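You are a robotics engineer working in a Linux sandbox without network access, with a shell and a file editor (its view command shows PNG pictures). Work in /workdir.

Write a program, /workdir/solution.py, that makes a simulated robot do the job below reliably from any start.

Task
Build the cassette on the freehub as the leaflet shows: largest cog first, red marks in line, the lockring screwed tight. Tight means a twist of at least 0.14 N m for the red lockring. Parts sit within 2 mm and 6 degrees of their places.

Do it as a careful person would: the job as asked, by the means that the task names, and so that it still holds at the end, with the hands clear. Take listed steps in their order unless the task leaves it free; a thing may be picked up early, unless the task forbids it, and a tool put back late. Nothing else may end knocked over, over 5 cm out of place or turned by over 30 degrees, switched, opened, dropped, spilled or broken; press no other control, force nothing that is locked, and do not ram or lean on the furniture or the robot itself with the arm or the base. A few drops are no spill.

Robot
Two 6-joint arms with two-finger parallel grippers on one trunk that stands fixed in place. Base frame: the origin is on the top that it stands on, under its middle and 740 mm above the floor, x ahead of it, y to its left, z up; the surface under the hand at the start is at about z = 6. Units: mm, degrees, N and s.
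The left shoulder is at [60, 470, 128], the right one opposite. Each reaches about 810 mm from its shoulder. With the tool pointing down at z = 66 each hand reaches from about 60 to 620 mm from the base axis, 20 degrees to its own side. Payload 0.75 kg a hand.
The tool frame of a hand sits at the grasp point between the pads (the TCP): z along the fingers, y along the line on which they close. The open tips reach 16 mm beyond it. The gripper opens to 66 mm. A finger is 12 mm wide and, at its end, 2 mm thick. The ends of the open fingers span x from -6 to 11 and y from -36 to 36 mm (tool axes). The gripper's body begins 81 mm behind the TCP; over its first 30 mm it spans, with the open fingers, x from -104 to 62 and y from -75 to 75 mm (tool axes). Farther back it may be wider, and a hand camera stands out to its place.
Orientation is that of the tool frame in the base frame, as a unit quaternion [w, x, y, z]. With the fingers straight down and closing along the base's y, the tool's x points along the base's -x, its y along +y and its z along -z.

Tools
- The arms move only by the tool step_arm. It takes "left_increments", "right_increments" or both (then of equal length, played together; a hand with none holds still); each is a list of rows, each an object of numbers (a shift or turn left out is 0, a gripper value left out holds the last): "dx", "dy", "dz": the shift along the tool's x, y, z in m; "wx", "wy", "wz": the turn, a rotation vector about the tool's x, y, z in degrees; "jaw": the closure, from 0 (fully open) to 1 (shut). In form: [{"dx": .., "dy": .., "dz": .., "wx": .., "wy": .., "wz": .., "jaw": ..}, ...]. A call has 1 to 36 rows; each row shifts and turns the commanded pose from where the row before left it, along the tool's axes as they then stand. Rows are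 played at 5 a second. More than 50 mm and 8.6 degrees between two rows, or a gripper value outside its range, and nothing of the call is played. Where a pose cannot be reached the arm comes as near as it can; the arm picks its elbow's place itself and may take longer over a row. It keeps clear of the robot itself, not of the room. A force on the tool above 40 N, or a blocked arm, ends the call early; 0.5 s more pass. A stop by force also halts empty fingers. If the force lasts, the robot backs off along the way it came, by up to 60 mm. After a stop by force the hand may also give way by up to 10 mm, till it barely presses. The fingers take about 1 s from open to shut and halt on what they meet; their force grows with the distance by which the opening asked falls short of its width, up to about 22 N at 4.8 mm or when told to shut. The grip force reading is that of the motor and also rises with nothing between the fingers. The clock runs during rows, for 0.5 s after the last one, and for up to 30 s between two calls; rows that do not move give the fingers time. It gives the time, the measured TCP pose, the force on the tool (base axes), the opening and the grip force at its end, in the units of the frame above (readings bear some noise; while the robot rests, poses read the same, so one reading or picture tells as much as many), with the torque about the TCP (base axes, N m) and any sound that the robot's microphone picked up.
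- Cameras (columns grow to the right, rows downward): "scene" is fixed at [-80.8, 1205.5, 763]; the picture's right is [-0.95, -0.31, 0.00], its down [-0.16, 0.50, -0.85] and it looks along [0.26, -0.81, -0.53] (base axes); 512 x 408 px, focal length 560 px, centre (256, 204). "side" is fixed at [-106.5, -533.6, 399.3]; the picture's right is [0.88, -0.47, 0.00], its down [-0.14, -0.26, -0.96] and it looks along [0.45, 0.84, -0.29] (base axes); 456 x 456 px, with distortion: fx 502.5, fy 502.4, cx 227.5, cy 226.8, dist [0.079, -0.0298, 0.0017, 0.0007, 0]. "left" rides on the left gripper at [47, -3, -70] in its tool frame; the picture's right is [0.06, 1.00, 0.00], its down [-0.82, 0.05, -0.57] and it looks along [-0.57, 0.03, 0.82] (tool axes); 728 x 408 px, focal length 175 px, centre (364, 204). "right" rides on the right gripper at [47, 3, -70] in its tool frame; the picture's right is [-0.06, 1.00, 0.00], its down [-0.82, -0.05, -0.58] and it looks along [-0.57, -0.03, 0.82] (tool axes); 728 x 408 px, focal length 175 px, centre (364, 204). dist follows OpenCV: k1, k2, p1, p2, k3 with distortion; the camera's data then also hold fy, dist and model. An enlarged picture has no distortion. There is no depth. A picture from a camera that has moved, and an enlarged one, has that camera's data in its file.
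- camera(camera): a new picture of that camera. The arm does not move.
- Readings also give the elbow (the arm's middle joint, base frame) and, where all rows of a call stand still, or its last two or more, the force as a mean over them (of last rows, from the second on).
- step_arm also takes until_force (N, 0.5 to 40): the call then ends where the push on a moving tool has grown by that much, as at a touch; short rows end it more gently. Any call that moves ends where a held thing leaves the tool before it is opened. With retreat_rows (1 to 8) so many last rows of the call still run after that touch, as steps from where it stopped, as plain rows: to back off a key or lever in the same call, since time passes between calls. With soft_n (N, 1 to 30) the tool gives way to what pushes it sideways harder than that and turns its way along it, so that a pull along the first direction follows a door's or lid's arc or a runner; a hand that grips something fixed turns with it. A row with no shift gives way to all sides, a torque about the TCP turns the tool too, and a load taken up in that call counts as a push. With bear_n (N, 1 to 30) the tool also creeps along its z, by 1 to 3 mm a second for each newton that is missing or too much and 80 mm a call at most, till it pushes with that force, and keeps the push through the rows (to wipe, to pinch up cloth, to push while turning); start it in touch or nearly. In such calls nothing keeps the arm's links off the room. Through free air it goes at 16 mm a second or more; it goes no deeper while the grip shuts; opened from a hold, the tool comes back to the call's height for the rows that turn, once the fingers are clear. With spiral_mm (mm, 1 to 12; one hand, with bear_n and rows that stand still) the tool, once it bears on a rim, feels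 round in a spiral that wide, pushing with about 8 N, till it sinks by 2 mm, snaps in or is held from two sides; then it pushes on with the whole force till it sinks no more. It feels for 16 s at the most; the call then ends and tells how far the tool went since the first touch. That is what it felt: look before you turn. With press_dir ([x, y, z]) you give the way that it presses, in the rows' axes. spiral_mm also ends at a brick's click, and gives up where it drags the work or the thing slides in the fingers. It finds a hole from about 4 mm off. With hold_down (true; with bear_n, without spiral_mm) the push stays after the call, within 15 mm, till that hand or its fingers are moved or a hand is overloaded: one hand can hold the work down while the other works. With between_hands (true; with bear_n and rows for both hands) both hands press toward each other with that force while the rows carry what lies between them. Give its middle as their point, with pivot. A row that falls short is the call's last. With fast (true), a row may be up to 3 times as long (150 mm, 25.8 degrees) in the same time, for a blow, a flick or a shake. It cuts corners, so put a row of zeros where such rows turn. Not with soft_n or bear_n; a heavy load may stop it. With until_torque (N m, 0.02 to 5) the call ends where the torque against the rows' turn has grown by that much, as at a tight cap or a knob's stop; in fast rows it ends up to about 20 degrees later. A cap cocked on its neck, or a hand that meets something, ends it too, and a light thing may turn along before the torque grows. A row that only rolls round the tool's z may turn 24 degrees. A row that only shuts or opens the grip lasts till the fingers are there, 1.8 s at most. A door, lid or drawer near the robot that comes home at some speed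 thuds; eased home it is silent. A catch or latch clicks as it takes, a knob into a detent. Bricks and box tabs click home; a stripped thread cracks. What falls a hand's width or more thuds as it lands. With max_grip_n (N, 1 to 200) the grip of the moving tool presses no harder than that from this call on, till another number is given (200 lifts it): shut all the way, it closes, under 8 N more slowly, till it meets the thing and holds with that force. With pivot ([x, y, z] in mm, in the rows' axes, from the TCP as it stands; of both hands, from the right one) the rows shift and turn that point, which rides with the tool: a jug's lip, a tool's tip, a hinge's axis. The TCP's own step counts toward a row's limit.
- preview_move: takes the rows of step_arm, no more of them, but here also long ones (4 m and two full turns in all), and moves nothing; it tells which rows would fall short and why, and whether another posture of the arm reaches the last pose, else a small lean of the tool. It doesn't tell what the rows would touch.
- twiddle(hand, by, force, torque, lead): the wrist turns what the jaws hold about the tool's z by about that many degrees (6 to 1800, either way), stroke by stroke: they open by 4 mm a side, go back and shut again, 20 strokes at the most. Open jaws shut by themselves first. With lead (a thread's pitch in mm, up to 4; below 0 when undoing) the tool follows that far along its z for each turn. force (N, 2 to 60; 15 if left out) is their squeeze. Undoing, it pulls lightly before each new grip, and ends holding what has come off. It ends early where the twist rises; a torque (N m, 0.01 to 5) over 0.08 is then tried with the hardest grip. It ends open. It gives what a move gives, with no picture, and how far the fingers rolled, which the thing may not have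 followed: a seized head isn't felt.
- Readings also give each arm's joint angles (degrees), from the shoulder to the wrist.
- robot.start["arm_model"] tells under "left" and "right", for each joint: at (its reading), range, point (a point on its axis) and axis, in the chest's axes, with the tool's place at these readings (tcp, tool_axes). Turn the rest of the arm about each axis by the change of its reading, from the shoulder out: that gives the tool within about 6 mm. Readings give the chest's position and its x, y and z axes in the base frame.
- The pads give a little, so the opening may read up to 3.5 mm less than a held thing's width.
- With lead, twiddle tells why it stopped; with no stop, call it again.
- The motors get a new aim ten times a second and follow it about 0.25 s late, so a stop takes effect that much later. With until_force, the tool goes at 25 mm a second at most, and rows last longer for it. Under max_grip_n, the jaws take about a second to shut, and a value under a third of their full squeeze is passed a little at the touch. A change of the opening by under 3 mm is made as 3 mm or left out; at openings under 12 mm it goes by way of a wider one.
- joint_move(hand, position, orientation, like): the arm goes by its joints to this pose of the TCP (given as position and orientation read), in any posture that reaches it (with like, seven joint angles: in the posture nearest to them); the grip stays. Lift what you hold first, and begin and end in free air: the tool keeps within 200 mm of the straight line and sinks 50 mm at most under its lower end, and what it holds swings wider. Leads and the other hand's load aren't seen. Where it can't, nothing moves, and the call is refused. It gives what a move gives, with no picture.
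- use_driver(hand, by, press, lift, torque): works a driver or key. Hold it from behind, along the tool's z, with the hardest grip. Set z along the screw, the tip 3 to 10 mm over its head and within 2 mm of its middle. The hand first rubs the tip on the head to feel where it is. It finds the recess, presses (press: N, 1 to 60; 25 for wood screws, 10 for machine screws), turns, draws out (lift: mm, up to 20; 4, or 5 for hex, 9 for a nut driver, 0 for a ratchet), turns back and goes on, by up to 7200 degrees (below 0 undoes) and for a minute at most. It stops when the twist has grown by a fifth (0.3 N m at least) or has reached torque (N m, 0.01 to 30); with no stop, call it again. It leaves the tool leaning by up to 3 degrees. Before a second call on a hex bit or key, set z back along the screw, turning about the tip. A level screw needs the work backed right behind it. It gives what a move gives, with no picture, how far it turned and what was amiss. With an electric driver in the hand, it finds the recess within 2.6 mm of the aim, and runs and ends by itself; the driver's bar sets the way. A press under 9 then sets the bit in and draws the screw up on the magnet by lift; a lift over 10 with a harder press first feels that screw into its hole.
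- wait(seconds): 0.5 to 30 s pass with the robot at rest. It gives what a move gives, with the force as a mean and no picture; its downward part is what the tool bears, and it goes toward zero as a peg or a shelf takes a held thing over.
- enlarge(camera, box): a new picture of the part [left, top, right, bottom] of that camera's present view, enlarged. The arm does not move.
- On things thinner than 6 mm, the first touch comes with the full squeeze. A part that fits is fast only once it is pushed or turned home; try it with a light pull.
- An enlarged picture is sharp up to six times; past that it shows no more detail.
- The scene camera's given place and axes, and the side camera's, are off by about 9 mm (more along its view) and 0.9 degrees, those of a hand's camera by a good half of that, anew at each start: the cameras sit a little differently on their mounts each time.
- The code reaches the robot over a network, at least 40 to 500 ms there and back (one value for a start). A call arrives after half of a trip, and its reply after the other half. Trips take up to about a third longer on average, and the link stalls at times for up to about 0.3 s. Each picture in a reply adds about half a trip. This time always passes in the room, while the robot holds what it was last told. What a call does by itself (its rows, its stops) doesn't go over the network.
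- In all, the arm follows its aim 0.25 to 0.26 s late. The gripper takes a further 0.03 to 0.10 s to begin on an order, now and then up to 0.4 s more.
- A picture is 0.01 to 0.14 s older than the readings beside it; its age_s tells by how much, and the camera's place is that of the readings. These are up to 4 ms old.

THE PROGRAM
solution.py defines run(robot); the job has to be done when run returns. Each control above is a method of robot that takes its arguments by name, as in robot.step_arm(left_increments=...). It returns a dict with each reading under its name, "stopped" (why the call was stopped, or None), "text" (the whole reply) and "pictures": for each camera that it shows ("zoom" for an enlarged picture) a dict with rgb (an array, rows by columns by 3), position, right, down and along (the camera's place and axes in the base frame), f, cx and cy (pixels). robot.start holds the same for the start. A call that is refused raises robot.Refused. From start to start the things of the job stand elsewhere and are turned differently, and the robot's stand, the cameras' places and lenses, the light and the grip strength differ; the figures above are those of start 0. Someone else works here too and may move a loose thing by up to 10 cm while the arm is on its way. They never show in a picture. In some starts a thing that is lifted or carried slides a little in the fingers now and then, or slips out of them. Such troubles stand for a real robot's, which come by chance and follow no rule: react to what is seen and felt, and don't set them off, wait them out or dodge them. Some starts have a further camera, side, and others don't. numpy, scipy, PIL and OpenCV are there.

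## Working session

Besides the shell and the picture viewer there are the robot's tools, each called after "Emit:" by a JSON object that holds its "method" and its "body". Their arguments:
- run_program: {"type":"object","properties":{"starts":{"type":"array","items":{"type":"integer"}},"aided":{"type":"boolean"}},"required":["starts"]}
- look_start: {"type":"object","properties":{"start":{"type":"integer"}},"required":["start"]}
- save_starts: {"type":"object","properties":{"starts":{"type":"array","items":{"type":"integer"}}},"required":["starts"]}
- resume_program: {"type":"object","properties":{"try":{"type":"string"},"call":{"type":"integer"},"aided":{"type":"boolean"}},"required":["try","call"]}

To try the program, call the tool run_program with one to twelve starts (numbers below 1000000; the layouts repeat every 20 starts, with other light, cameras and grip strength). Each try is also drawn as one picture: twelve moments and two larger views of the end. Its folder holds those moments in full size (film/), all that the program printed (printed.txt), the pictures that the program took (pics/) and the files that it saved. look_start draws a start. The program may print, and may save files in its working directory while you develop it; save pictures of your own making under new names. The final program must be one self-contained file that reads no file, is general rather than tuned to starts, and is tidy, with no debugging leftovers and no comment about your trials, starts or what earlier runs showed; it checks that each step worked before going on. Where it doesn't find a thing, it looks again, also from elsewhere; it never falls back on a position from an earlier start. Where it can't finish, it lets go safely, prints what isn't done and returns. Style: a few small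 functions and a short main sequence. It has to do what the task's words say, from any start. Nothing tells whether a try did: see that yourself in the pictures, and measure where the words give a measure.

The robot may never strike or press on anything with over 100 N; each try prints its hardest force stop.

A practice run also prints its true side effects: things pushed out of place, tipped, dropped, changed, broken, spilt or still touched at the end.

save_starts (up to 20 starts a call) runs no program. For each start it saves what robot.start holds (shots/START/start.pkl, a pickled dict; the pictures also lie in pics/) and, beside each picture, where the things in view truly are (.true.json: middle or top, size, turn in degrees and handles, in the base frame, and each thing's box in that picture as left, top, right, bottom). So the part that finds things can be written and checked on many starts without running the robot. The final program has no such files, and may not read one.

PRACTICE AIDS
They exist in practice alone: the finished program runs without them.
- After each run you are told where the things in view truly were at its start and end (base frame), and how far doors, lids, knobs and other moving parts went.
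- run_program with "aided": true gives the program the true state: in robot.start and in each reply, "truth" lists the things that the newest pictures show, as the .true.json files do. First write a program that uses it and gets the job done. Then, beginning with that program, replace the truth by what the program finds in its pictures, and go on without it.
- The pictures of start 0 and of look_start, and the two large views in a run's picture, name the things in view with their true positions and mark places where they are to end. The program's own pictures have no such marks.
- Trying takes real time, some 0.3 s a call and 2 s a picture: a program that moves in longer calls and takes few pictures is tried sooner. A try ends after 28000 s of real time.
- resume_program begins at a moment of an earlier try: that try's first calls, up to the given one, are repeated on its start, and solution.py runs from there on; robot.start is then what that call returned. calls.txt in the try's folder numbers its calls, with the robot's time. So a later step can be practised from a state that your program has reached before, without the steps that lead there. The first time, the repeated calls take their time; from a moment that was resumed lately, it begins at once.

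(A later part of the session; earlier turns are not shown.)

```bash
cd /workdir && cat v2/a_base.py
```

```text
"""Build the cassette on the freehub: shim, cogs and spacers in turn, then the lockring."""
from collections import namedtuple

import cv2
import numpy as np
from numpy.linalg import inv, norm
from scipy.spatial.transform import Rotation

# The hand, in its own frame: the edges of a finger's end, and the middle between the two ends.
DOWN = np.diag([-1.0, 1.0, -1.0])
FINGER = np.array([[14.4, 12.6, -7.7], [9.39, 1.5, 17.3], [9.4, 0, 17.2], [-0.54, 0, 17.05], [-9.5, 2.5, -8.0]])
TIP = np.array([4.4, 0, 17.1])
# Degrees by which each joint's aim must lead it to bear the arm's weight, and to overcome its friction.
SAG, FRICTION = np.array([[0, -0.3, 0.1, 0.1, -0.15, 0], [0.05, 0.45, 0.22, 0.15, 0.1, 0.05]])
# Outward, sideways and upward: the pull in N under which the arm creeps, and its stiffness in N a mm.
CREEP, STIFFNESS = np.array([[6, 1.3, 2], [9, 6, 6]])
# A tooth's flank: its phase in degrees from the tip, and its height over the pitch circle.
TOOTH = ([0, 43, 49, 56, 64, 71, 79, 86, 94, 109, 131, 154, 180],
         [2, 2, 1.55, 0.91, 0.1, -0.59, -1.31, -1.82, -2.24, -2.79, -3.26, -3.54, -3.64])
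# Weights of red, green and blue that tell each kind of surface from what lies round it; steel may look darker too.
BRIGHT, STEEL, RED, BLUE, GOLD, DARK = np.array(
    [[.3, .3, .4, 0], [-.3, 0, 1.3, 1], [1, -.8, -.2, 0], [-.7, 0, .7, 0], [.4, .6, -1.2, 0], [-.8, -.2, 0, 0]])
# The freehub: height of its top rim, and from there the face of its foot and the seat of the first part.
TOP, FOOT, SEAT = 71.8, -67.6, -38.1
BORE = 16.3
ROUND = np.arange(0, 360, 10)


class Failure(Exception):
    """The job can't go on."""


# Poses are 4 x 4 matrices, in mm; angles are in degrees.

def turn(*vector):
    return Rotation.from_rotvec(np.ravel(vector), degrees=True).as_matrix()


def pose(p=(0, 0, 0), R=np.eye(3)):
    M = np.eye(4)
    M[:3, :3], M[:3, 3] = R, p
    return M


def spin(*vector):
    return pose(R=turn(*vector))


def apply(M, points):
    return np.asarray(points) @ M[:3, :3].T + M[:3, 3]


def offset(A, B):
    """The shift and the turn that take pose B to pose A."""
    return np.r_[A[:3, 3] - B[:3, 3], Rotation.from_matrix(A[:3, :3] @ B[:3, :3].T).as_rotvec(degrees=True)]


def moved(M, shift, rotation=(0, 0, 0)):
    return pose(M[:3, 3] + shift, turn(rotation) @ M[:3, :3])


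def bearing(v):
    return np.degrees(np.arctan2(v[1], v[0]))


def tilt(M):
    return np.degrees(np.arccos(min(1, abs(M[2, 2]))))


def polar(r, a, z=0):
    return np.c_[r * np.cos(np.radians(a)), r * np.sin(np.radians(a)), z + 0 * np.asarray(a)]


# An outline tells, for an eye in the thing's frame, rows of [point, direction of the edge, colour on its left].

def curve(f, t, colour):
    return np.c_[f(t), f(t + 0.5) - f(t - 0.5), np.tile(colour, (len(t), 1))]


def arc(r, z, colour, middle=0, half=180, n=60):
    return curve(lambda a: polar(r, a, z), middle + half * (2 * np.arange(n) + 1 - n) / n, colour)


def path(corners, colour, counts):
    return np.vstack([curve(lambda t: a + np.outer((t + 1) / (n + 1), b - a), np.arange(n), colour)
                      for a, b, n in zip(corners, corners[1:], counts) if n])


def wall(r, height, colour, eye, bore=False):
    edge = arc(r, 0, colour, n=72)
    facing = ((eye - edge[:, :3])[:, :2] * edge[:, :2]).sum(1) > 0
    edge[facing != bore, 2] = -height
    return edge


def hub_outline(eye):
    """The freehub's frame lies in the middle of its top rim; the red arrow on its foot is on its -x."""
    near, arrow = bearing(eye), np.array([[-31, 0], [-41.5, 5], [-41.5, -5], [-31, 0]])
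    return np.vstack([arc(6.05, -6.75, -BRIGHT, n=40), arc(14.85, -6.65, BRIGHT, near + 180, 70, 30),
                      arc(14.96, -0.14, BRIGHT, near, 75, 30), arc(44.2, FOOT, BLUE, near, 120, 80),
                      path(np.c_[arrow, [FOOT + 1.8] * 4], RED, [10, 8, 10])])


def finger_outline(gap):
    right = FINGER + [0, gap / 2, 0]
    return np.vstack([path(right, DARK, [16, 0, 12, 16]), path(right[::-1] * [1, -1, 1], DARK, [16, 12, 0, 16])])


# A part's frame lies in the middle of its top face; a cog's red mark is on its -x.
# Clarity is the share of its outline that commonly shows; tint weighs red, green, blue and 1 to above 0 on its face.

Part = namedtuple('Part', 'name radius height outline clarity teeth tint pegged rough',
                  defaults=[1, 0, (0, 0, 0, 1), None, 0.12])


def cog(teeth):
    pitch = 6.35 / np.sin(np.pi / teeth)
    phases = (360 * np.arange(teeth)[:, None] + [-20, 20, 60, 75, 115, 160, 200, 245, 285, 300]).ravel()
    edge = curve(lambda t: polar(pitch + np.interp(abs((t + 180) % 360 - 180), *TOOTH), 180 + t / teeth), phases, STEEL)
    return Part(f'{teeth}-tooth cog', pitch + 1.5, 1.8, lambda eye: edge, 1, teeth)


def shim_outline(eye):
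    return np.vstack([arc(21, 0, GOLD, n=72), arc(17.9, 0, -GOLD, bearing(eye), 100, 40)])


def spacer_outline(eye):
    return np.vstack([wall(21, 2.56, DARK, eye), wall(17.9, 2.56, -DARK, eye, bore=True)])


def pegged_outline(eye):
    return np.vstack([wall(21, 2.56, DARK, eye), arc(16, 0.44, -DARK, n=72)])


def lockring_outline(eye):
    near, shade = bearing(eye), np.array([.6, 0, 0, 1])
    return np.vstack([arc(19.4, -0.4, RED, near + 180, 115, 56), arc(19.4, -6, RED, near, 50, 16),
                      arc(19, 0, shade, near, 50, 16), arc(12.3, 0, shade * [-1, 1, 1, 1], n=36)])


SHIM = Part('gold shim', 21, 1.85, shim_outline, 0.7)
SPACER = Part('spacer', 21, 2.56, spacer_outline, 0.85, tint=(1, 0, -1, 45), pegged=pegged_outline)
LOCKRING = Part('lockring', 19.4, 12, lockring_outline, 0.85, tint=(1, -1.8, 0, -10), rough=0.3)
HUB_FOOT = Part('freehub', 44.2, 4.2, lambda eye: arc(44.2, 0, BLUE))


def variants(yaws=(0,), tilts=(), heights=(0,)):
    leans = [np.zeros(3)] + [t * axis for k, t in enumerate(tilts, 1) for axis in polar(1, np.arange(0, 360, 60 / k))]
    return [pose([0, 0, z], turn(lean) @ turn(0, 0, a)) for z in heights for lean in leans for a in yaws]


def tooth_turns(part):
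    return np.arange(-2, 3) * 72 / part.teeth if part.teeth else (0,)


class Picture:
    """A hand camera's picture, with the pose from which it was taken."""

    def __init__(self, shot, lens):
        self.image = cv2.GaussianBlur(shot['rgb'].astype('f4'), (0, 0), 0.8)
        self.f, self.centre, self.lens = shot['f'], np.array([shot['cx'], shot['cy']]) - 0.5, lens

    def pixels(self, points):
        p = apply(inv(self.lens), points)
        return self.centre + self.f * p[..., :2] / np.maximum(p[..., 2:], 1)

    def sample(self, u, blur=0):
        image = cv2.GaussianBlur(self.image, (0, 0), blur) if blur > 0.5 else self.image
        return cv2.remap(image, *np.moveaxis(u.astype('f4'), -1, 0), cv2.INTER_LINEAR, borderValue=(np.nan,) * 3)

    def hide(self, *clouds):
        """Blank out what some points enclose; a second cloud leaves a hole."""
        hulls = [cv2.convexHull(np.int32(self.pixels(points))) for points in clouds]
        cv2.fillPoly(self.image, hulls, (np.nan,) * 3)
        cv2.polylines(self.image, hulls, True, (np.nan,) * 3, 7)

    def search(self, outline, W, span, variants=(np.eye(4),), step=0.5):
        """The variant of pose W, shifted in W's plane, whose outline meets the most contrast."""
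        eye = apply(inv(W), self.lens[:3, 3])
        flat = lambda p: (p[..., :2] - eye[:2]) * eye[2] / (eye[2] - p[..., 2:]) / step
        edges = [outline(apply(inv(V), eye)) for V in variants]
        spots = [flat(apply(V, edge[:, :3])) - flat(np.zeros(3)) for V, edge in zip(variants, edges)]
        half, room = int(min(np.abs(spots).max(), 100 / step)) + 2, int(span / step)
        g = np.arange(-half - room, half + room + 1) * step
        grid = apply(W, np.stack(np.meshgrid(g, g, [0]), -1)[:, :, 0])
        top = self.sample(self.pixels(grid), 0.6 * step * self.f / norm(eye))
        slope = np.nan_to_num(np.gradient(top, axis=1) + 1j * np.gradient(top, axis=0))
        slope /= norm(slope, axis=2, keepdims=True) + 8
        slope = np.dstack([slope, (slope ** 2).sum(2)]).astype('c8')
        best = W, -np.inf
        for V, edge, spot in zip(variants, edges, spots):
            along = flat(apply(V, edge[:, :3] + 0.01 * edge[:, 3:6])) - flat(np.zeros(3)) - spot
            left = along @ [[1j], [-1]] * np.sign(eye[2]) / norm(along, axis=1, keepdims=True)
            kernel = np.zeros((2 * half + 1, 2 * half + 1, 4), 'c8')
            cells = np.int32(spot.T[::-1].clip(-half, half) + half + 0.5)
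            np.add.at(kernel, tuple(cells), left ** [1, 1, 1, 2] * edge[:, 6:] / len(edge))
            score = sum(cv2.matchTemplate(f(slope), f(kernel), cv2.TM_CCORR) for f in (np.real, np.imag))
            if score.max() > best[1]:
                shift = (np.array(cv2.minMaxLoc(score)[3]) - room) * step * (1 - V[2, 3] / eye[2])
                best = W @ moved(V, [*shift, 0]), score.max()
        return best[0]

    def edges(self, edge, W, reach):
        """Where an outline is drawn, its normals, and how far along them the picture's own edges lie."""
        u = self.pixels(apply(W, edge[:, :3]))
        along = self.pixels(apply(W, edge[:, :3] + 0.01 * edge[:, 3:6])) - u
        n = along[:, ::-1] * [-1, 1] / (norm(along, axis=1, keepdims=True) + 1e-12)
        s = np.arange(-reach - 1, reach + 1.01, 0.5)
        v = self.sample(u[:, None] + s[:, None] * n[:, None])
        drop = v[:, :-2] - v[:, 2:]
        seen = np.isfinite(drop).all((1, 2))
        d = np.nan_to_num((drop * edge[:, None, 6:9]).sum(-1))
        d = np.maximum(d, -d * edge[:, 9:])
        i, k = np.arange(len(d)), d[:, 1:-1].argmax(1) + 1
        a, b, c = d[i, k - 1], d[i, k], d[i, k + 1]
        at = s[k + 1] + np.clip(0.25 * (a - c) / np.minimum(a - 2 * b + c, -1e-6), -0.25, 0.25)
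        return u, n, at, seen, seen & (b > 2.5), np.sign(np.nan_to_num(drop[i, k]).sum(1))

    def fit(self, outline, W, spread=(3, 3, 3, 3, 3, 3), reach=1.5, rough=0.12):
        """Refine a pose, and the glow of bright over dark, on the edges; also gives the share of them that fit."""
        scale, x = self.f / norm(W[:3, 3] - self.lens[:3, 3]), np.zeros(7)
        placed, stiff = lambda x: W @ pose(x[:3], turn(x[3:6])), np.diag(1 / np.r_[spread, 0.5] ** 2)
        for r in np.geomspace(max(reach * scale, 2), max(1.8 * rough * scale, 2), 6):
            edge = outline(apply(inv(placed(x)), self.lens[:3, 3]))
            u, n, at, seen, found, glow = self.edges(edge, placed(x), r)
            error = lambda x: (((self.pixels(apply(placed(x), edge[:, :3])) - u) * n).sum(1) - at + glow * x[6]) * found
            for _ in range(4):
                e = error(x)
                J = np.stack([(error(x + d) - e) / 1e-3 for d in np.eye(7) * 1e-3], 1)
                weighed = J.T / (1 + (e / (0.2 * r)) ** 2) ** 2 / (0.4 * r) ** 2
                x = x - np.linalg.solve(weighed @ J + stiff, weighed @ e + stiff @ x)
        good = found & (abs(error(x)) < max(0.7, rough * scale))
        return placed(x), good.sum() / max(seen.sum(), 0.5 * len(edge))

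    def locate(self, part, W, span, tilts=(), heights=(0,), step=0.5):
        """A part's pose within some span of pose W, and how well it fits: about 1 where it is plainly seen."""
        guesses, spread = variants(tooth_turns(part), tilts, heights), (3, 3, 6 * step, 4, 4, 3 if part.teeth else 0.1)
        outlines = [part.outline, part.pegged] if part.pegged and W[2, 3] < 35 else [part.outline]
        W, share = max((self.fit(outline, self.search(outline, W, span, guesses, step), spread, 3 * step, part.rough)
                        for outline in outlines), key=lambda found: found[1])
        face = self.sample(self.pixels(apply(W, polar(part.radius - 1.7, ROUND)))[None])[0] @ part.tint[:3] + part.tint[3]
        if (face < 0).sum() > (face > 0).sum():
            return W, 0
        if part.teeth:
            turns = 360 * np.arange(part.teeth) / part.teeth
            points = np.stack([polar(r, 180 + turns) for r in (19, 20, 21)])
            redness = np.nan_to_num(self.sample(self.pixels(apply(W, points))) @ RED[:3]).mean(0)
            W = W @ spin(0, 0, turns[redness.argmax()] * (redness.max() > 45))
        return W, share / part.clarity


def lens_pose(shot):
    axes = np.stack([shot['right'], shot['down'], shot['along']], 1)
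    return pose(shot['position'], Rotation.from_matrix(axes).as_matrix())


class Hand:
    """One arm. `aim` is its commanded pose, `read` its measured one, and `tool` that with its lean put right."""

    def __init__(self, robot, side, reach=555):
        self.robot, self.side, self.model = robot, side, robot.start['arm_model'][side]
        self.shoulder = np.add(robot.start['chest position'], self.model['point'][1])
        self.note(robot.start)
        self.aim, self.lean, self.reach, self.back = self.read, np.eye(3), reach, np.inf
        self.camera = inv(self.read) @ lens_pose(robot.start['pictures'][side])

    def note(self, reply):
        w, x, y, z = reply[self.side + '_orientation']
        self.read = pose(reply[self.side + '_position'], Rotation.from_quat([x, y, z, w]).as_matrix())
        self.gap, self.joints = reply[self.side + '_finger_gap'], reply[self.side + '_joint angles']
        self.force = np.array(reply[self.side + '_wrist_force'])
        return reply

    @property
    def tool(self):
        return pose(self.read[:3, 3], self.lean @ self.read[:3, :3])

    def level(self, W):
        """Correct the hand's lean by a thing that is known to stand level, and give that thing's pose anew."""
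        before = self.tool
        self.lean = turn(np.degrees(np.cross(W[:3, 2], [0, 0, 1]))) @ self.lean
        return self.tool @ inv(before) @ W

    def within_reach(self, goal, axis=None):
        """Slant a pose about its point until the wrist is near enough to the shoulder, and no farther than `back`."""
        while tilt(goal) < 39:
            wrist = goal[:3, 3] - 200 * self.lean.T @ goal[:3, 2]
            if wrist[0] < self.back and norm(wrist - self.shoulder) < self.reach:
                break
            outward = wrist - self.shoulder if wrist[0] < self.back else [1, 0, 0]
            about = np.cross(outward, [0, 0, 1]) if axis is None else axis
            goal = moved(goal, 0, about / norm(about))
        return goal

    def rows(self, aim, step=30):
        d = offset(aim, self.aim)
        n, rows = int(max(norm(d[:3]) / step, norm(d[3:]) / 8)) + 1, []
        for _ in range(n):
            row = np.r_[d[:3] @ self.aim[:3, :3] / 1000, d[3:] @ self.aim[:3, :3]] / n
            rows.append(dict(zip(('dx', 'dy', 'dz', 'wx', 'wy', 'wz'), row.tolist())))
            self.aim = moved(self.aim, d[:3] / n, d[3:] / n)
        return rows

    def play(self, rows, **options):
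        """Play rows; False if the robot stopped them."""
        rows = rows + [{'dx': 0.0}]
        for i in range(0, len(rows), 36):
            if self.note(self.robot.step_arm(**{self.side + '_increments': rows[i:i + 36]}, **options))['stopped']:
                self.aim = self.read
                return False
        lag = offset(self.aim, self.read)
        if norm(lag[:3]) > 16 or norm(lag[3:]) > 6:
            LOG('   LAG', self.side, lag, V(self.read), self.force)
            self.rest()
            return False
        return True

    def rest(self):
        """Take the present pose as the aim; the robot drops an aim that it can't reach."""
        x, y, z, w = Rotation.from_matrix(self.read[:3, :3]).as_quat().tolist()
        self.aim = self.read
        try:
            self.note(self.robot.joint_move(hand=self.side, position=self.read[:3, 3].tolist(),
                                            orientation=[w, x, y, z], like=self.joints))
        except self.robot.Refused as e:
            LOG('   REFUSED', e)

    def go(self, *goals, step=30):
        rows = []
        for goal in map(self.within_reach, goals):
            rows += self.rows(pose(goal[:3, 3], self.lean.T @ goal[:3, :3]), step)
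        return self.play(rows)

    def travel(self, goal):
        """Go to a pose over the top of everything on the bench."""
        raised = lambda M: moved(M, [0, 0, max(0, 135 - M[2, 3])])
        if not any(self.go(raised(self.tool), raised(goal), goal, step=step) for step in (30, 15, 10)):
            raise Failure(f'the way of the {self.side} hand is blocked')

    def push(self, shift, step=30, **options):
        return self.play(self.rows(moved(self.aim, shift), step), **options)

    def roll(self, angle, step, **options):
        """Turn the wrist clockwise, as seen from above."""
        n, self.aim = int(abs(angle) / step) + 1, self.aim @ spin(0, 0, angle)
        return self.play([{'wz': float(angle / n)}] * n, **options)

    def jacobian(self):
        """How the tool shifts and turns for one degree of each joint."""
        M, axes = np.eye(4), []
        for rest, now, point, axis in zip(self.model['at'], self.joints, self.model['point'], self.model['axis']):
            if any(axis):
                axes.append((M[:3, :3] @ axis, apply(M, point)))
                M = M @ pose(point, turn(np.multiply(axis, now - rest))) @ inv(pose(point))
        return np.array([np.r_[np.radians(np.cross(u, apply(M, self.model['tcp']) - p)), u] for u, p in axes]).T

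    def settle(self, goal, held, within=1.2, height=1.5, tries=4):
        """Bring a frame on the hand near a pose in spite of the joints' friction, pulling each joint just enough."""
        for _ in range(tries):
            miss, J = offset(goal, self.tool @ held), self.jacobian()
            if norm(miss[:2]) < within and abs(miss[2]) < height and norm(miss[3:]) < 1.2:
                return True
            need, pull = (np.linalg.solve(J, d) for d in (offset(goal @ inv(held), self.tool), offset(self.aim, self.read)))
            harder = np.sign(need) * (pull - SAG) + np.maximum(0.5 * abs(need), 0.06)
            enough = np.sign(need) * np.clip(harder, abs(need) + FRICTION, abs(need) + 3 * FRICTION + 0.7)
            lead = J @ (SAG + np.where(abs(need) < 0.06, 0.7 * (pull - SAG), enough))
            if not self.play(self.rows(moved(self.read, lead[:3], lead[3:]))) or self.force[2] > 20:
                self.play(self.rows(self.read))
                break
        return False

    def ease(self, goal, held, within, height=1.0):
        """Bring it onto the pose finely: under a pull too weak to make them slip, the joints creep."""
        self.settle(goal, held, 1, height, 7)
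        for _ in range(35):
            outward = turn(0, 0, bearing(self.read[:3, 3] - self.shoulder))
            miss = offset(goal, self.tool @ held)[:3] @ outward
            if norm(miss[:2]) < within:
                return True
            pull = np.clip(miss * [30, 6, 1], -CREEP, CREEP)
            lead = outward @ ((pull + self.force @ outward) / STIFFNESS)
            if not self.play(self.rows(moved(self.aim, lead)) + [{'dx': 0.0}] * int(2 + 8 * min(1, norm(miss[:2])))):
                break
        return False

    def jaws(self, gap, **options):
        return self.play([{'jaw': float(np.clip(1 - gap / 66, 0, 1))}, {'dx': 0.0}], **options)

    def enlarged(self, box):
        return self.robot.enlarge(camera=self.side, box=[int(b) for b in box])['pictures']['zoom']

    def close_up(self, points):
        wide = Picture(self.robot.start['pictures'][self.side], self.tool @ self.camera)
        u, size = wide.pixels(points), np.array(wide.image.shape[1::-1])
        low = np.clip(u.min(0), 0, size - 40)
        return self.enlarged(np.r_[low, np.clip(u.max(0), low + 40, size)])

    def picture(self, shot):
        pic = Picture(shot, self.tool @ self.camera)
        finger = np.vstack([FINGER, FINGER[[1, 3]] + 2.6 * (FINGER[[0, 4]] - FINGER[[1, 3]])]) + [0, self.gap / 2, 0]
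        for side in (1, -1):
            pic.hide(apply(self.tool, finger * [1, side, 1]))
        return pic

    def look(self, W, radius, depth=0):
        """A picture enlarged round a disc or a cylinder, with the fingers blanked out."""
        return self.picture(self.close_up(apply(W, np.vstack([polar(radius, ROUND), polar(radius, ROUND, -depth)]))))

    def see(self, part, W, span, tilts=(), heights=(0,)):
        """Look for a part within some span of a pose; gives its pose and the share of its outline that fits."""
        return self.look(W, part.radius + span + 3).locate(part, W, span, tilts, heights, 0.5 if span < 10 else 0.8)

    def calibrate(self):
        """Find where the camera truly sits on the hand, from the open fingers."""
        outline = lambda eye: finger_outline(self.gap)
        pic = Picture(self.robot.camera(camera=self.side)['pictures'][self.side], self.camera)
        guesses = [pic.search(outline, pose([0, 0, z]), 20, step=1) for z in range(-16, 17, 4)]
        fits = [pic.fit(outline, guess, (3, 3, 3, .3, .3, .3), 2) for guess in guesses]
        self.camera = inv(max(fits, key=lambda found: found[1])[0]) @ self.camera
        pic = Picture(self.close_up(apply(self.tool, outline(None)[:, :3])), self.camera)
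        fingers, share = pic.fit(outline, np.eye(4), (2, 2, 2, .4, .4, .4), 1)
        self.camera = inv(fingers) @ self.camera
        return share
```

```bash
cd /workdir && cat v2/b_job.py
```

```text
TIPS = pose(TIP, DOWN)
VANTAGES = [(x, y) for x in (200, 330, 450) for y in (0, 200, 400)]
REST = {'left': pose([300, 400, 240], DOWN), 'right': pose([300, -330, 260], DOWN)}
WIDEST = 33
TWIST = 0.22


class Bench:
    """The freehub, the height of the stack on it, the parts that wait on their pegs, and all pegs."""

    def __init__(self):
        self.hub, self.top, self.stock, self.pegs = None, SEAT, [], []
        self.back, self.depot = np.inf, None

    def views(self, hand, near):
        """Overhead pictures, the nearest to a pose first, with the waiting parts blanked out."""
        for spot in sorted(VANTAGES, key=lambda spot: norm(spot - near[:2, 3])):
            hand.travel(pose([*spot, 200], DOWN))
            pic = hand.picture(hand.enlarged([182, 0, 546, 204]))
            for part, W in self.stock:
                pic.hide(apply(W, polar(part.radius - 2, ROUND)))
            yield pic, pose([*(pic.lens[:2, 3] + 80 * pic.lens[:2, 2]), 0])

    def take_stock(self, hand, parts):
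        missing = list(parts)
        for pic, under in self.views(hand, self.hub):
            for part in list(missing):
                W, share = pic.locate(part, under, 200, (), (22,), 1)
                if share > 0.85 and 10 < W[2, 3] < 32:
                    LOG(' stock', part.name, V(W), round(share, 2))
                    missing.remove(part)
                    self.stock.append((part, W))
                    self.pegs.append(W)
                    pic.hide(apply(W, polar(part.radius + 3, ROUND)))
            if not missing:
                break
        if not self.stock:
            raise Failure('no parts are in sight')
        self.stock.sort(key=lambda entry: -norm(entry[1][:3, 3] - hand.shoulder))
        self.back = max(W[0, 3] for W in self.pegs)

    def draw(self, part):
        """Strike a part off the stock, and give its pose; the freehub's if it is not in stock."""
        for i, (kind, W) in enumerate(self.stock):
            if kind == part:
                del self.stock[i]
                return pose(W[:3, 3])
        return self.hub

    def clearance(self, point, W):
        """How far a point is from the nearest higher thing, other than what stands in the middle of a pose."""
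        things = [(M, 19, 23) for M in self.pegs] + [(M, part.radius, 23) for part, M in self.stock]
        things += [(self.hub, 44, 5), (self.hub, 40 - (self.top - SEAT) / 2.4, TOP + self.top), (self.hub, 18, TOP)]
        return min([norm(point[:2] - M[:2, 3]) - radius for M, radius, top in things
                    if top > point[2] and norm(M[:2, 3] - W[:2, 3]) > 10] + [99])


def see_hub(hand, hub, span=6, guesses=(np.eye(4),)):
    """Look at the freehub from in front with an empty hand; gives the picture, the freehub's pose and its fit."""
    hand.travel(hub @ pose([-35, 0, 30]) @ inv(TIPS))
    pic = hand.look(hub, 46 + span, -FOOT)
    found, share = pic.fit(hub_outline, pic.search(hub_outline, hub, span, guesses), (4, 4, 4, 3, 3, 3), 3)
    if share > 0.5:
        hub = hand.level(found)
        pic.lens = hand.tool @ hand.camera
    return pic, hub, share


def find_hub(hand, bench):
    for pic, under in bench.views(hand, hand.tool):
        W, share = pic.locate(HUB_FOOT, under, 200, (), (TOP + FOOT,), 1)
        if share > 0.6:
            hub = see_hub(hand, pose([*W[:2, 3], TOP]), 30, variants(range(-20, 21, 10), (3,), (-6, 0, 6)))[1]
            pic, hub, share = see_hub(hand, hub)
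            LOG('hub', V(hub), round(share, 2), snap='hub')
            if share > 0.6:
                return hub
    raise Failure('the freehub is not in sight')


def close_look(hand, bench, part, W, span=22):
    """Look at a part that is thought to lie near a pose."""
    height = max(W[2, 3], TOP * (norm(W[:2, 3] - bench.hub[:2, 3]) < 70)) + 45
    hand.travel(pose([*W[:2, 3], height]) @ inv(TIPS))
    pic = hand.look(W, part.radius + span + 3)
    found, share = pic.locate(part, W, span, (), (-5, 0, 5), 0.8)
    if share < 0.85:
        found, share = pic.locate(part, W, span, (8, 16, 24, 32), (-6, 0, 6), 0.8)
    LOG('  found', V(found), round(share, 2), snap='found')
    return found if share > 0.55 else None


def guesses(hand, bench, part, near):
    """Where a part may lie: where it was last known, against the freehub, or anywhere else on the bench."""
    if near[2, 3] < 40:
        yield near
    for pic, under in bench.views(hand, near):
        KEEP('scan', pic, part=part.name, under=under, hub=bench.hub, top=bench.top)
        searches = [(under, 170, (), (3, 12, 21), 1), (under, 170, (10, 20, 30), (6, 14, 22), 1.2)]
        if norm(under[:2, 3] - bench.hub[:2, 3]) < 110:
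            searches.append((bench.hub, 60, (10, 20, 30, 40, 50), range(0, -56, -9), 1.2))
        for search in searches:
            W, share = pic.locate(part, *search)
            LOG('  scan', V(W), round(share, 2), snap='scan')
            if share > (0.45 if W[0, 3] < bench.back + 20 else 0.65):
                yield W


def find_depot(left, right, bench):
    """Show the right hand the shim's peg, on which it can later hand things over."""
    left.travel(REST['left'])
    W = next((W for part, W in bench.stock if part is SHIM), bench.pegs[0])
    seen = close_look(right, bench, SHIM, W, 35)
    bench.depot = W if seen is None else right.level(seen)
    right.back = bench.back - 15
    right.travel(REST['right'])


def fetch(left, right, bench, part, W):
    """Have the right hand bring a part to the depot; gives where it then lies, or None."""
    left.travel(REST['left'])
    held, place = None, pose(bench.depot[:3, 3] + [0, 0, part.height + 1], turn(0, 0, 60))
    for attempt in range(4):
        W = close_look(right, bench, part, W, 55)
        held = None if W is None else take(right, bench, part, W, 7, 3 * attempt)
        if W is None or held is not None:
            break
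    if held is not None:
        right.go(moved(right.tool, [-50, 0, 50]))
        set_down(right, place, held)
    right.travel(REST['right'])
    return None if held is None else place


def find(left, right, bench, part, near):
    for W in guesses(left, bench, part, near):
        if W[0, 3] > bench.back + 25 or norm((W[:3, 3] - left.shoulder)[:2]) > 660:
            W = fetch(left, right, bench, part, W)
        W = W if W is None else close_look(left, bench, part, W, 30)
        if W is not None:
            return W
    raise Failure(f'the {part.name} is not in sight')


def pry(hand, part, W):
    """Tip a cog up on its peg with one slanted finger, so that a finger finds room in its bore."""
    face = TIPS @ pose([0, 33, 10])
    beside = lambda up: W @ pose([0, part.radius, -part.height], turn(-20, 0, 0)) @ pose([0, 4, up])
    hand.go(beside(35) @ inv(face))
    hand.settle(beside(18), face, 1.5, 2)
    W = hand.see(part, W, 9, (), (-4, 0, 4))[0]
    hand.settle(beside(7), face, 1.2, 2)
    hand.ease(beside(0), face, 0.7)
    flat = W = hand.see(part, W, 3)[0]
    LOG('  under', offset(beside(0), hand.tool @ face))
    hand.jaws(48, max_grip_n=3)
    for rise in [3] + [1.5] * 12:
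        hand.push([0, 0, rise], step=1.5)
        seen, share = hand.see(part, W, 5, (5,))
        W = seen if share > 0.7 else W
        if tilt(inv(flat) @ W) > 8:
            break
    LOG('  pried', V(inv(flat) @ W), hand.gap)
    hand.jaws(66)
    hand.push([0, 0, 25])
    W = hand.see(part, W, 6, (5, 10))[0]
    LOG('  stays', V(inv(flat) @ W))
    return W


def choose_grip(hand, bench, part, W, caprice):
    """The frame of the fingertips in a part's own: across its rim or, if it is too wide, astride its wall."""
    middle = (BORE + part.radius - 1.4) / 2 * (part.radius > WIDEST)
    options = []
    for way in range(-100, 101, 20):
        for side in (1, -1):
            G = W @ spin(0, 0, way) @ pose([0, side * middle, 0])
            heading, slope = bearing(G[:3, 0]), np.degrees(np.arcsin(G[2, 1]))
            upright = pose(G[:3, 3] + [0, 0, 30], turn(0, 0, heading) @ turn(slope - np.clip(slope, -12, 12), 0, 0))
            tips = hand.within_reach(upright @ inv(TIPS), -upright[:3, 1]) @ TIPS
            tips[:3, 3] = G[:3, 3]
            fingers = apply(G, np.outer([1, -1], [0, part.radius - middle + 6, 0]) - [0, 0, 4])
            cost = (abs(heading) + abs(way) * bool(part.teeth)) / 4 + 2 * tilt(tips) - 10 * (G[2, 3] - W[2, 3])
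            cost += 3 * abs(slope) * (not middle) + sum(6 * max(0, 8 - bench.clearance(p, W)) for p in fingers)
            options.append((cost + 999 * (abs(heading) > 105) + caprice * np.random.rand(), inv(W) @ tips))
    return min(options, key=lambda option: option[0])[1]


def deepen(hand, part, peg, held):
    """Bear a cog's far side on its peg, so that it slides up level between the fingers that pinch its wall."""
    side = -np.sign(held[1, 3])
    rim = apply(held, polar(part.radius, ROUND))
    depth = TIP[2] - rim[(rim[:, 1] * side).argmax(), 2]
    beside = (hand.tool @ TIPS)[:3, 1] * [side, side, 0] * (BORE + part.radius - 4)
    over = lambda up: pose(peg[:3, 3] + beside + [0, 0, up], turn(0, 0, bearing((hand.tool @ TIPS)[:3, 0])))
    hand.settle(over(18), TIPS, 2, 3, 2)
    ok = hand.settle(over(2.7 - depth), TIPS, 2.5, 1, 4)
    LOG('  deepen', round(depth, 1), ok, offset(over(2.7 - depth), hand.tool @ TIPS), hand.force)
    W = hand.tool @ held
    W, share = hand.see(part, pose([*W[:2, 3], peg[2, 3] + 2.7], turn(0, 0, bearing(W[:3, 0]))), 5, (5, 10), (-3, 0, 3))
    held = inv(hand.tool) @ W if share > 0.55 else held
    LOG('  deep', V(inv(TIPS) @ held), round(share, 2))
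    hand.push([0, 0, 30], step=10)
    return held


def take(hand, bench, part, W, depth, caprice):
    """Pick a part up; gives its pose in the hand, or None."""
    wide, peg = part.radius > WIDEST, None
    if wide and tilt(W) < 4 and 16 < W[2, 3] < 28:
        peg, W = W, pry(hand, part, W)
        if tilt(inv(peg) @ W) < 4:
            return None
    grip = choose_grip(hand, bench, part, W, caprice)
    over = lambda up, aside=0: moved(W @ grip, np.r_[-aside * (W @ grip)[:2, 0], up])
    hand.go(over(28) @ inv(TIPS))
    hand.jaws(part.radius - BORE + 10 if wide else 2 * part.radius + 12)
    for up, span, tilts, heights in ((14, 9, (5, 10), (-4, 0, 4)), (5, 3, (), (0,))):
        hand.settle(over(up), TIPS)
        seen, share = hand.see(part, W, span, tilts, heights)
        LOG('  near', V(seen), round(share, 2), 'grip', V(W @ grip)[3:], snap='near' if up == 5 or share < 0.6 else None)
        if share < 0.5:
            return None
        W = seen if part.teeth else seen @ spin(0, 0, bearing(W[:3, 0]) - bearing(seen[:3, 0]))
    depth = 3.6 if wide else depth
    if W[2, 3] - part.height < 14:
        depth = min(depth, over(0)[2, 3] - apply(W, polar(part.radius, ROUND, -part.height))[:, 2].min() + 1)
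    if not wide and part.radius > 29:
        hand.settle(over(5, 16), TIPS, 1.5, 2, 3)
        hand.settle(over(-depth, 16), TIPS, 1, 1)
    ok = hand.settle(over(-depth), TIPS, 1, 0.6, 6)
    LOG('  down', ok, round(depth, 1), offset(over(-depth), hand.tool @ TIPS)[:3], hand.force)
    hand.jaws(0, max_grip_n=200)
    held, origin = inv(hand.tool) @ W, hand.tool
    if hand.gap > 10 and hand.push([0, 0, 30 if peg is None else 16], step=5):
        W, share = hand.see(part, hand.tool @ held, 5, (5, 10), (-3, 0))
        LOG('  lifted', V(inv(hand.tool @ TIPS) @ W), round(share, 2), hand.gap, snap='lifted')
        if hand.gap > 10 and share > 0.55:
            held = inv(hand.tool) @ W
            if not part.teeth:
                held = held @ spin(0, 0, bearing((hand.tool @ TIPS)[:3, 0]) - bearing(W[:3, 0]))
            return held if peg is None else deepen(hand, part, peg, held)
        hand.go(moved(origin, [0, 0, 6]))
    LOG('  no grip', hand.gap)
    let_go(hand)
    hand.rest()


def let_go(hand):
    hand.jaws(hand.gap + 10)
    hand.push([0, 0, 25])
    hand.jaws(66)


def set_down(hand, W, held):
    hand.travel(moved(W, [0, 0, 25]) @ inv(held))
    hand.settle(moved(W, [0, 0, 2]), held, 2, 2)
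    LOG('  set down', V(hand.tool @ held), hand.force, hand.gap)
    let_go(hand)


def carry(hand, hub, part, held):
    """Carry a part low to the freehub's side and then up over it; False if it has left the hand."""
    for step in (25, 12, 8):
        W = hand.tool @ held
        away = (W[:3, 3] - hub[:3, 3]) * [1, 1, 0]
        inward, low = -away * max(0, 1 - (part.radius + 60) / norm(away)), [0, 0, max(0, 55 - W[2, 3])]
        way = [moved(W, low), moved(W, inward + low), moved(W, inward + [0, 0, TOP + 25 + part.height - W[2, 3]])]
        there = hand.go(*[M @ inv(held) for M in way + [hub @ pose([0, 0, part.height + 25])]], step=step)
        if there or hand.gap < 10:
            return hand.gap > 10
    return False


def centre(hand, bench, part, held):
    """Centre a part just over the freehub; False if it is not seen in the hand."""
    hub, crown = bench.hub, cog(11).outline(None) + np.eye(10)[2] * bench.top
    over = lambda up: hub @ pose([0, 0, part.height + up])
    outline = (lambda eye: np.vstack([hub_outline(eye), crown])) if part is LOCKRING else hub_outline
    hand.settle(over(12), held, 1, 2)
    for k in range(8):
        pic = hand.look(hub, 50, -FOOT)
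        W, share = pic.fit(part.outline, hand.tool @ held, (1, 1, 1, 1, 1, 1 if part.teeth else 0.1), 1.5, part.rough)
        share /= part.clarity
        if k == 0 or share < 0.6:
            W, share = pic.locate(part, hand.tool @ held, 4, (5, 10), (-6, -3, 0))
        if share < 0.6:
            W, share = pic.locate(part, hand.tool @ held, 10, (8, 16, 24, 32), range(-12, 7, 3), 0.7)
        held = inv(hand.tool) @ W
        KEEP('over', pic, part=part.name, W=W, hub=hub, k=k)
        LOG('   held', V(inv(TIPS) @ held), round(share, 2), snap='held' if k == 0 else None)
        if hand.gap < 10 or share < 0.45:
            return False
        body = apply(W, np.vstack([polar(part.radius + 0.5, ROUND, z) for z in (0, -min(part.height, 6))]))
        pic.hide(body) if part is LOCKRING else pic.hide(body, apply(W, polar(BORE, ROUND, -1)))
        guess = pic.search(outline, hub, 8, variants(heights=(-3, 0, 3))) if k == 0 else hub
        hub, seen = pic.fit(outline, guess, (2, 2, 2, 1, 1, 0.5))
        tips = apply(inv(held), TIP + np.outer([1, -1], [0, hand.gap / 2, 0]))
        up = 1.5 + max([0] + [-z - part.height for x, y, z in tips if np.hypot(x, y) < 17])
        miss, slack = offset(W, over(up)), 0.25 if part.teeth else 0.45
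        LOG('   hub', V(hub), round(seen, 2), 'miss', miss, CALLS[0], snap='hubtop' if k == 1 else None)
        if norm(miss[:2]) < slack and abs(miss[2]) < 1.3 and norm(miss[3:]) < 2.5:
            break
        hand.ease(over(up), held, slack - 0.1)
    LOG('  RELEASE', part.name, miss, 'up', round(up, 1), 'tool', V(hand.tool @ TIPS)[3:], k)
    return True


def inspect(hand, bench, part):
    """Look at the freehub. Gives whether the part is seated, and else the pose in which it hangs on it, if it does."""
    pic, bench.hub, share = see_hub(hand, bench.hub)
    hub, top = bench.hub, bench.top + part.height
    KEEP('seat', pic, part=part.name, hub=hub, top=top)
    LOG('  hub', V(hub), round(share, 2))
    if part is LOCKRING:
        W, share = pic.locate(part, hub, 12, (6, 12, 18), range(4, 15, 2), 0.7)
        LOG('  LOCK', V(inv(hub) @ W), round(share, 2), snap='lock')
        miss = offset(W, hub)
        return share > 0.55 and norm(miss[:2]) < 2.5 and miss[2] < 8.5 and tilt(W) < 5, W if share > 0.55 else None
    whole, seat = pic.image.copy(), hub @ pose([0, 0, top])
    pic.hide(apply(hub, np.vstack([polar(17.3, ROUND), polar(17.3, ROUND, top)])))
    W = pic.search(part.outline, seat, 0, variants(tooth_turns(part)))
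    W, share = pic.fit(part.outline, W, (0.4, 0.4, 1.5, 1, 1, 3 if part.teeth else 0.1), 1)
    LOG('  SEAT', part.name, V(inv(seat) @ W), round(share, 2), snap='seat')
    if share > (0.4 if part.teeth else 0.2) and abs(W[2, 3] - seat[2, 3]) < 1.5 and tilt(W) < 2:
        return True, W
    pic.image = whole
    W, share = pic.locate(part, hub, 5, (6, 12, 18), np.arange(2, top - 1, -3), 0.7)
    if share < 0.65:
        steep = pic.locate(part, hub, 25, (10, 20, 30, 40, 50), range(2, -19, -4), 1)
        W, share = max((W, share), steep, key=lambda found: found[1])
    LOG('  HUNG', V(inv(hub) @ W), round(share, 2), snap='hung')
    return False, W if share > 0.45 else None


def press(hand, bench, part, W):
    """Level a part that hangs askew with two fingertips, drawing it toward its high side and turning it into line."""
    hub = bench.hub
    uphill = np.r_[W[2, :2] @ W[:2, :2].T, 0] if tilt(W) > 2 else (hub - W)[:3, 3] * [1, 1, 0]
    twist = np.clip(1.3 * bearing((inv(W) @ hub)[:3, 0]), -20, 20) * bool(part.teeth)
    off = norm((hub - W)[:2, 3])
    over = lambda z, aside, turned=0: pose(W[:3, 3] + aside * uphill / norm(uphill) + [0, 0, z],
                                           turn(0, 0, bearing(uphill) % 180 - 90 + turned))
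    above = max(28, hub[2, 3] - W[2, 3] + 10)
    hand.jaws(np.clip(2 * part.radius - 16, 38, 46))
    hand.go(over(above + 8, 0) @ inv(TIPS))
    hand.settle(over(14, 0), TIPS, 1.5, 2)
    seen, share = hand.see(part, W, 6)
    W = moved(W, seen[:3, 3] - W[:3, 3]) if share > 0.5 else W
    lowest = max(-3, hub[2, 3] + bench.top + part.height - W[2, 3])
    for z, aside, turned in ((7, -1, 0), (1.5, 0, 0), (0, off + 1.5, 0), (lowest, off + 1, twist)):
        hand.settle(over(z, aside, turned), TIPS, 1, 1, 3)
        LOG('  press', round(z, 1), offset(over(z, aside, turned), hand.tool @ TIPS)[:3], hand.force)
    hand.go(over(above, 0) @ inv(TIPS))
    hand.jaws(66)


def tighten(hand, W):
    """Screw the lockring home, stroke by stroke; True once it stands the full twist without turning on."""
    grip, turned = pose([2, 0, TIP[2]], DOWN), 0
    over = lambda up: pose(W[:3, 3] + [0, 0, up], turn(0, 0, bearing((hand.tool @ TIPS)[:3, 0])))
    hand.go(over(12) @ inv(grip))
    for _ in range(9):
        hand.jaws(54)
        hand.roll(hand.joints[-1] - 140, 22)
        for up in (2, -4.5) if turned == 0 else (-4.5,):
            seen, share = hand.see(LOCKRING, W, 5, (), (-2, 0, 2))
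            W = seen if share > 0.6 else W
            hand.settle(over(up), grip, 0.8, 0.6, 6)
        hand.jaws(0, max_grip_n=200)
        before, gap = hand.joints[-1], hand.gap
        firm = not hand.roll(24, 3, until_torque=TWIST)
        LOG(' stroke', V(W), round(share, 2), gap, firm, before - hand.joints[-1], hand.reply['left_wrist_torque'], hand.force, txt(hand.reply), snap='stroke')
        if firm and turned > 540 and hand.gap > 30:
            return True
        hand.roll(255, 12, until_torque=TWIST)
        turned += before - hand.joints[-1]
        LOG('  turned', turned, hand.reply['left_wrist_torque'], hand.force, txt(hand.reply))
    return False


def fit_part(left, right, bench, part):
    """Get one part onto the stack; gives its pose there."""
    near, hung = bench.draw(part), None
    for attempt in range(10):
        LOG(part.name, attempt, left.reply['time'], CALLS[0])
        near = find(left, right, bench, part, near) if hung is None else hung
        held = take(left, bench, part, near, np.clip(part.height - bench.top, 3, 8), 12 * attempt)
        if held is None and hung is None:
            continue
        if held is not None:
            if carry(left, bench.hub, part, held) and centre(left, bench, part, held) or left.gap < 10:
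                near = left.tool
                let_go(left)
            else:
                set_down(left, near, held)
        for presses in range(4):
            seated, hung = inspect(left, bench, part)
            if seated:
                bench.top = (hung - bench.hub)[2, 3] if part.teeth else bench.top + part.height - 0.1
                return hung
            if hung is None or part is LOCKRING or presses == 3:
                break
            if norm((hung - bench.hub)[:2, 3]) > (6 if part.radius > WIDEST else 3):
                break
            press(left, bench, part, hung)
    raise Failure(f'the {part.name} does not go on')


def screw_on(left, right, bench):
    tight = tighten(left, fit_part(left, right, bench, LOCKRING))
    let_go(left)
    left.roll(left.joints[-1] - 45, 22)
    if not tight:
        raise Failure('the lockring does not get tight')
    LOG('  final', inspect(left, bench, LOCKRING)[0])


def run(robot):
    left, right, bench = Hand(robot, 'left'), Hand(robot, 'right', 580), Bench()
    left.calibrate()
    right.calibrate()
    try:
        right.travel(REST['right'])
        bench.hub = find_hub(left, bench)
        parts = [SHIM] + [part for teeth in range(19, 10, -1) for part in (cog(teeth), SPACER)][:-1]
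        bench.take_stock(left, parts)
        find_depot(left, right, bench)
        for part in parts[:PARTS[0]]:
            fit_part(left, right, bench, part)
        screw_on(left, right, bench)
        left.travel(REST['left'])
        LOG('DONE', left.reply['time'], CALLS[0])
    except Failure as failure:
        LOG('FAILED', failure)
```

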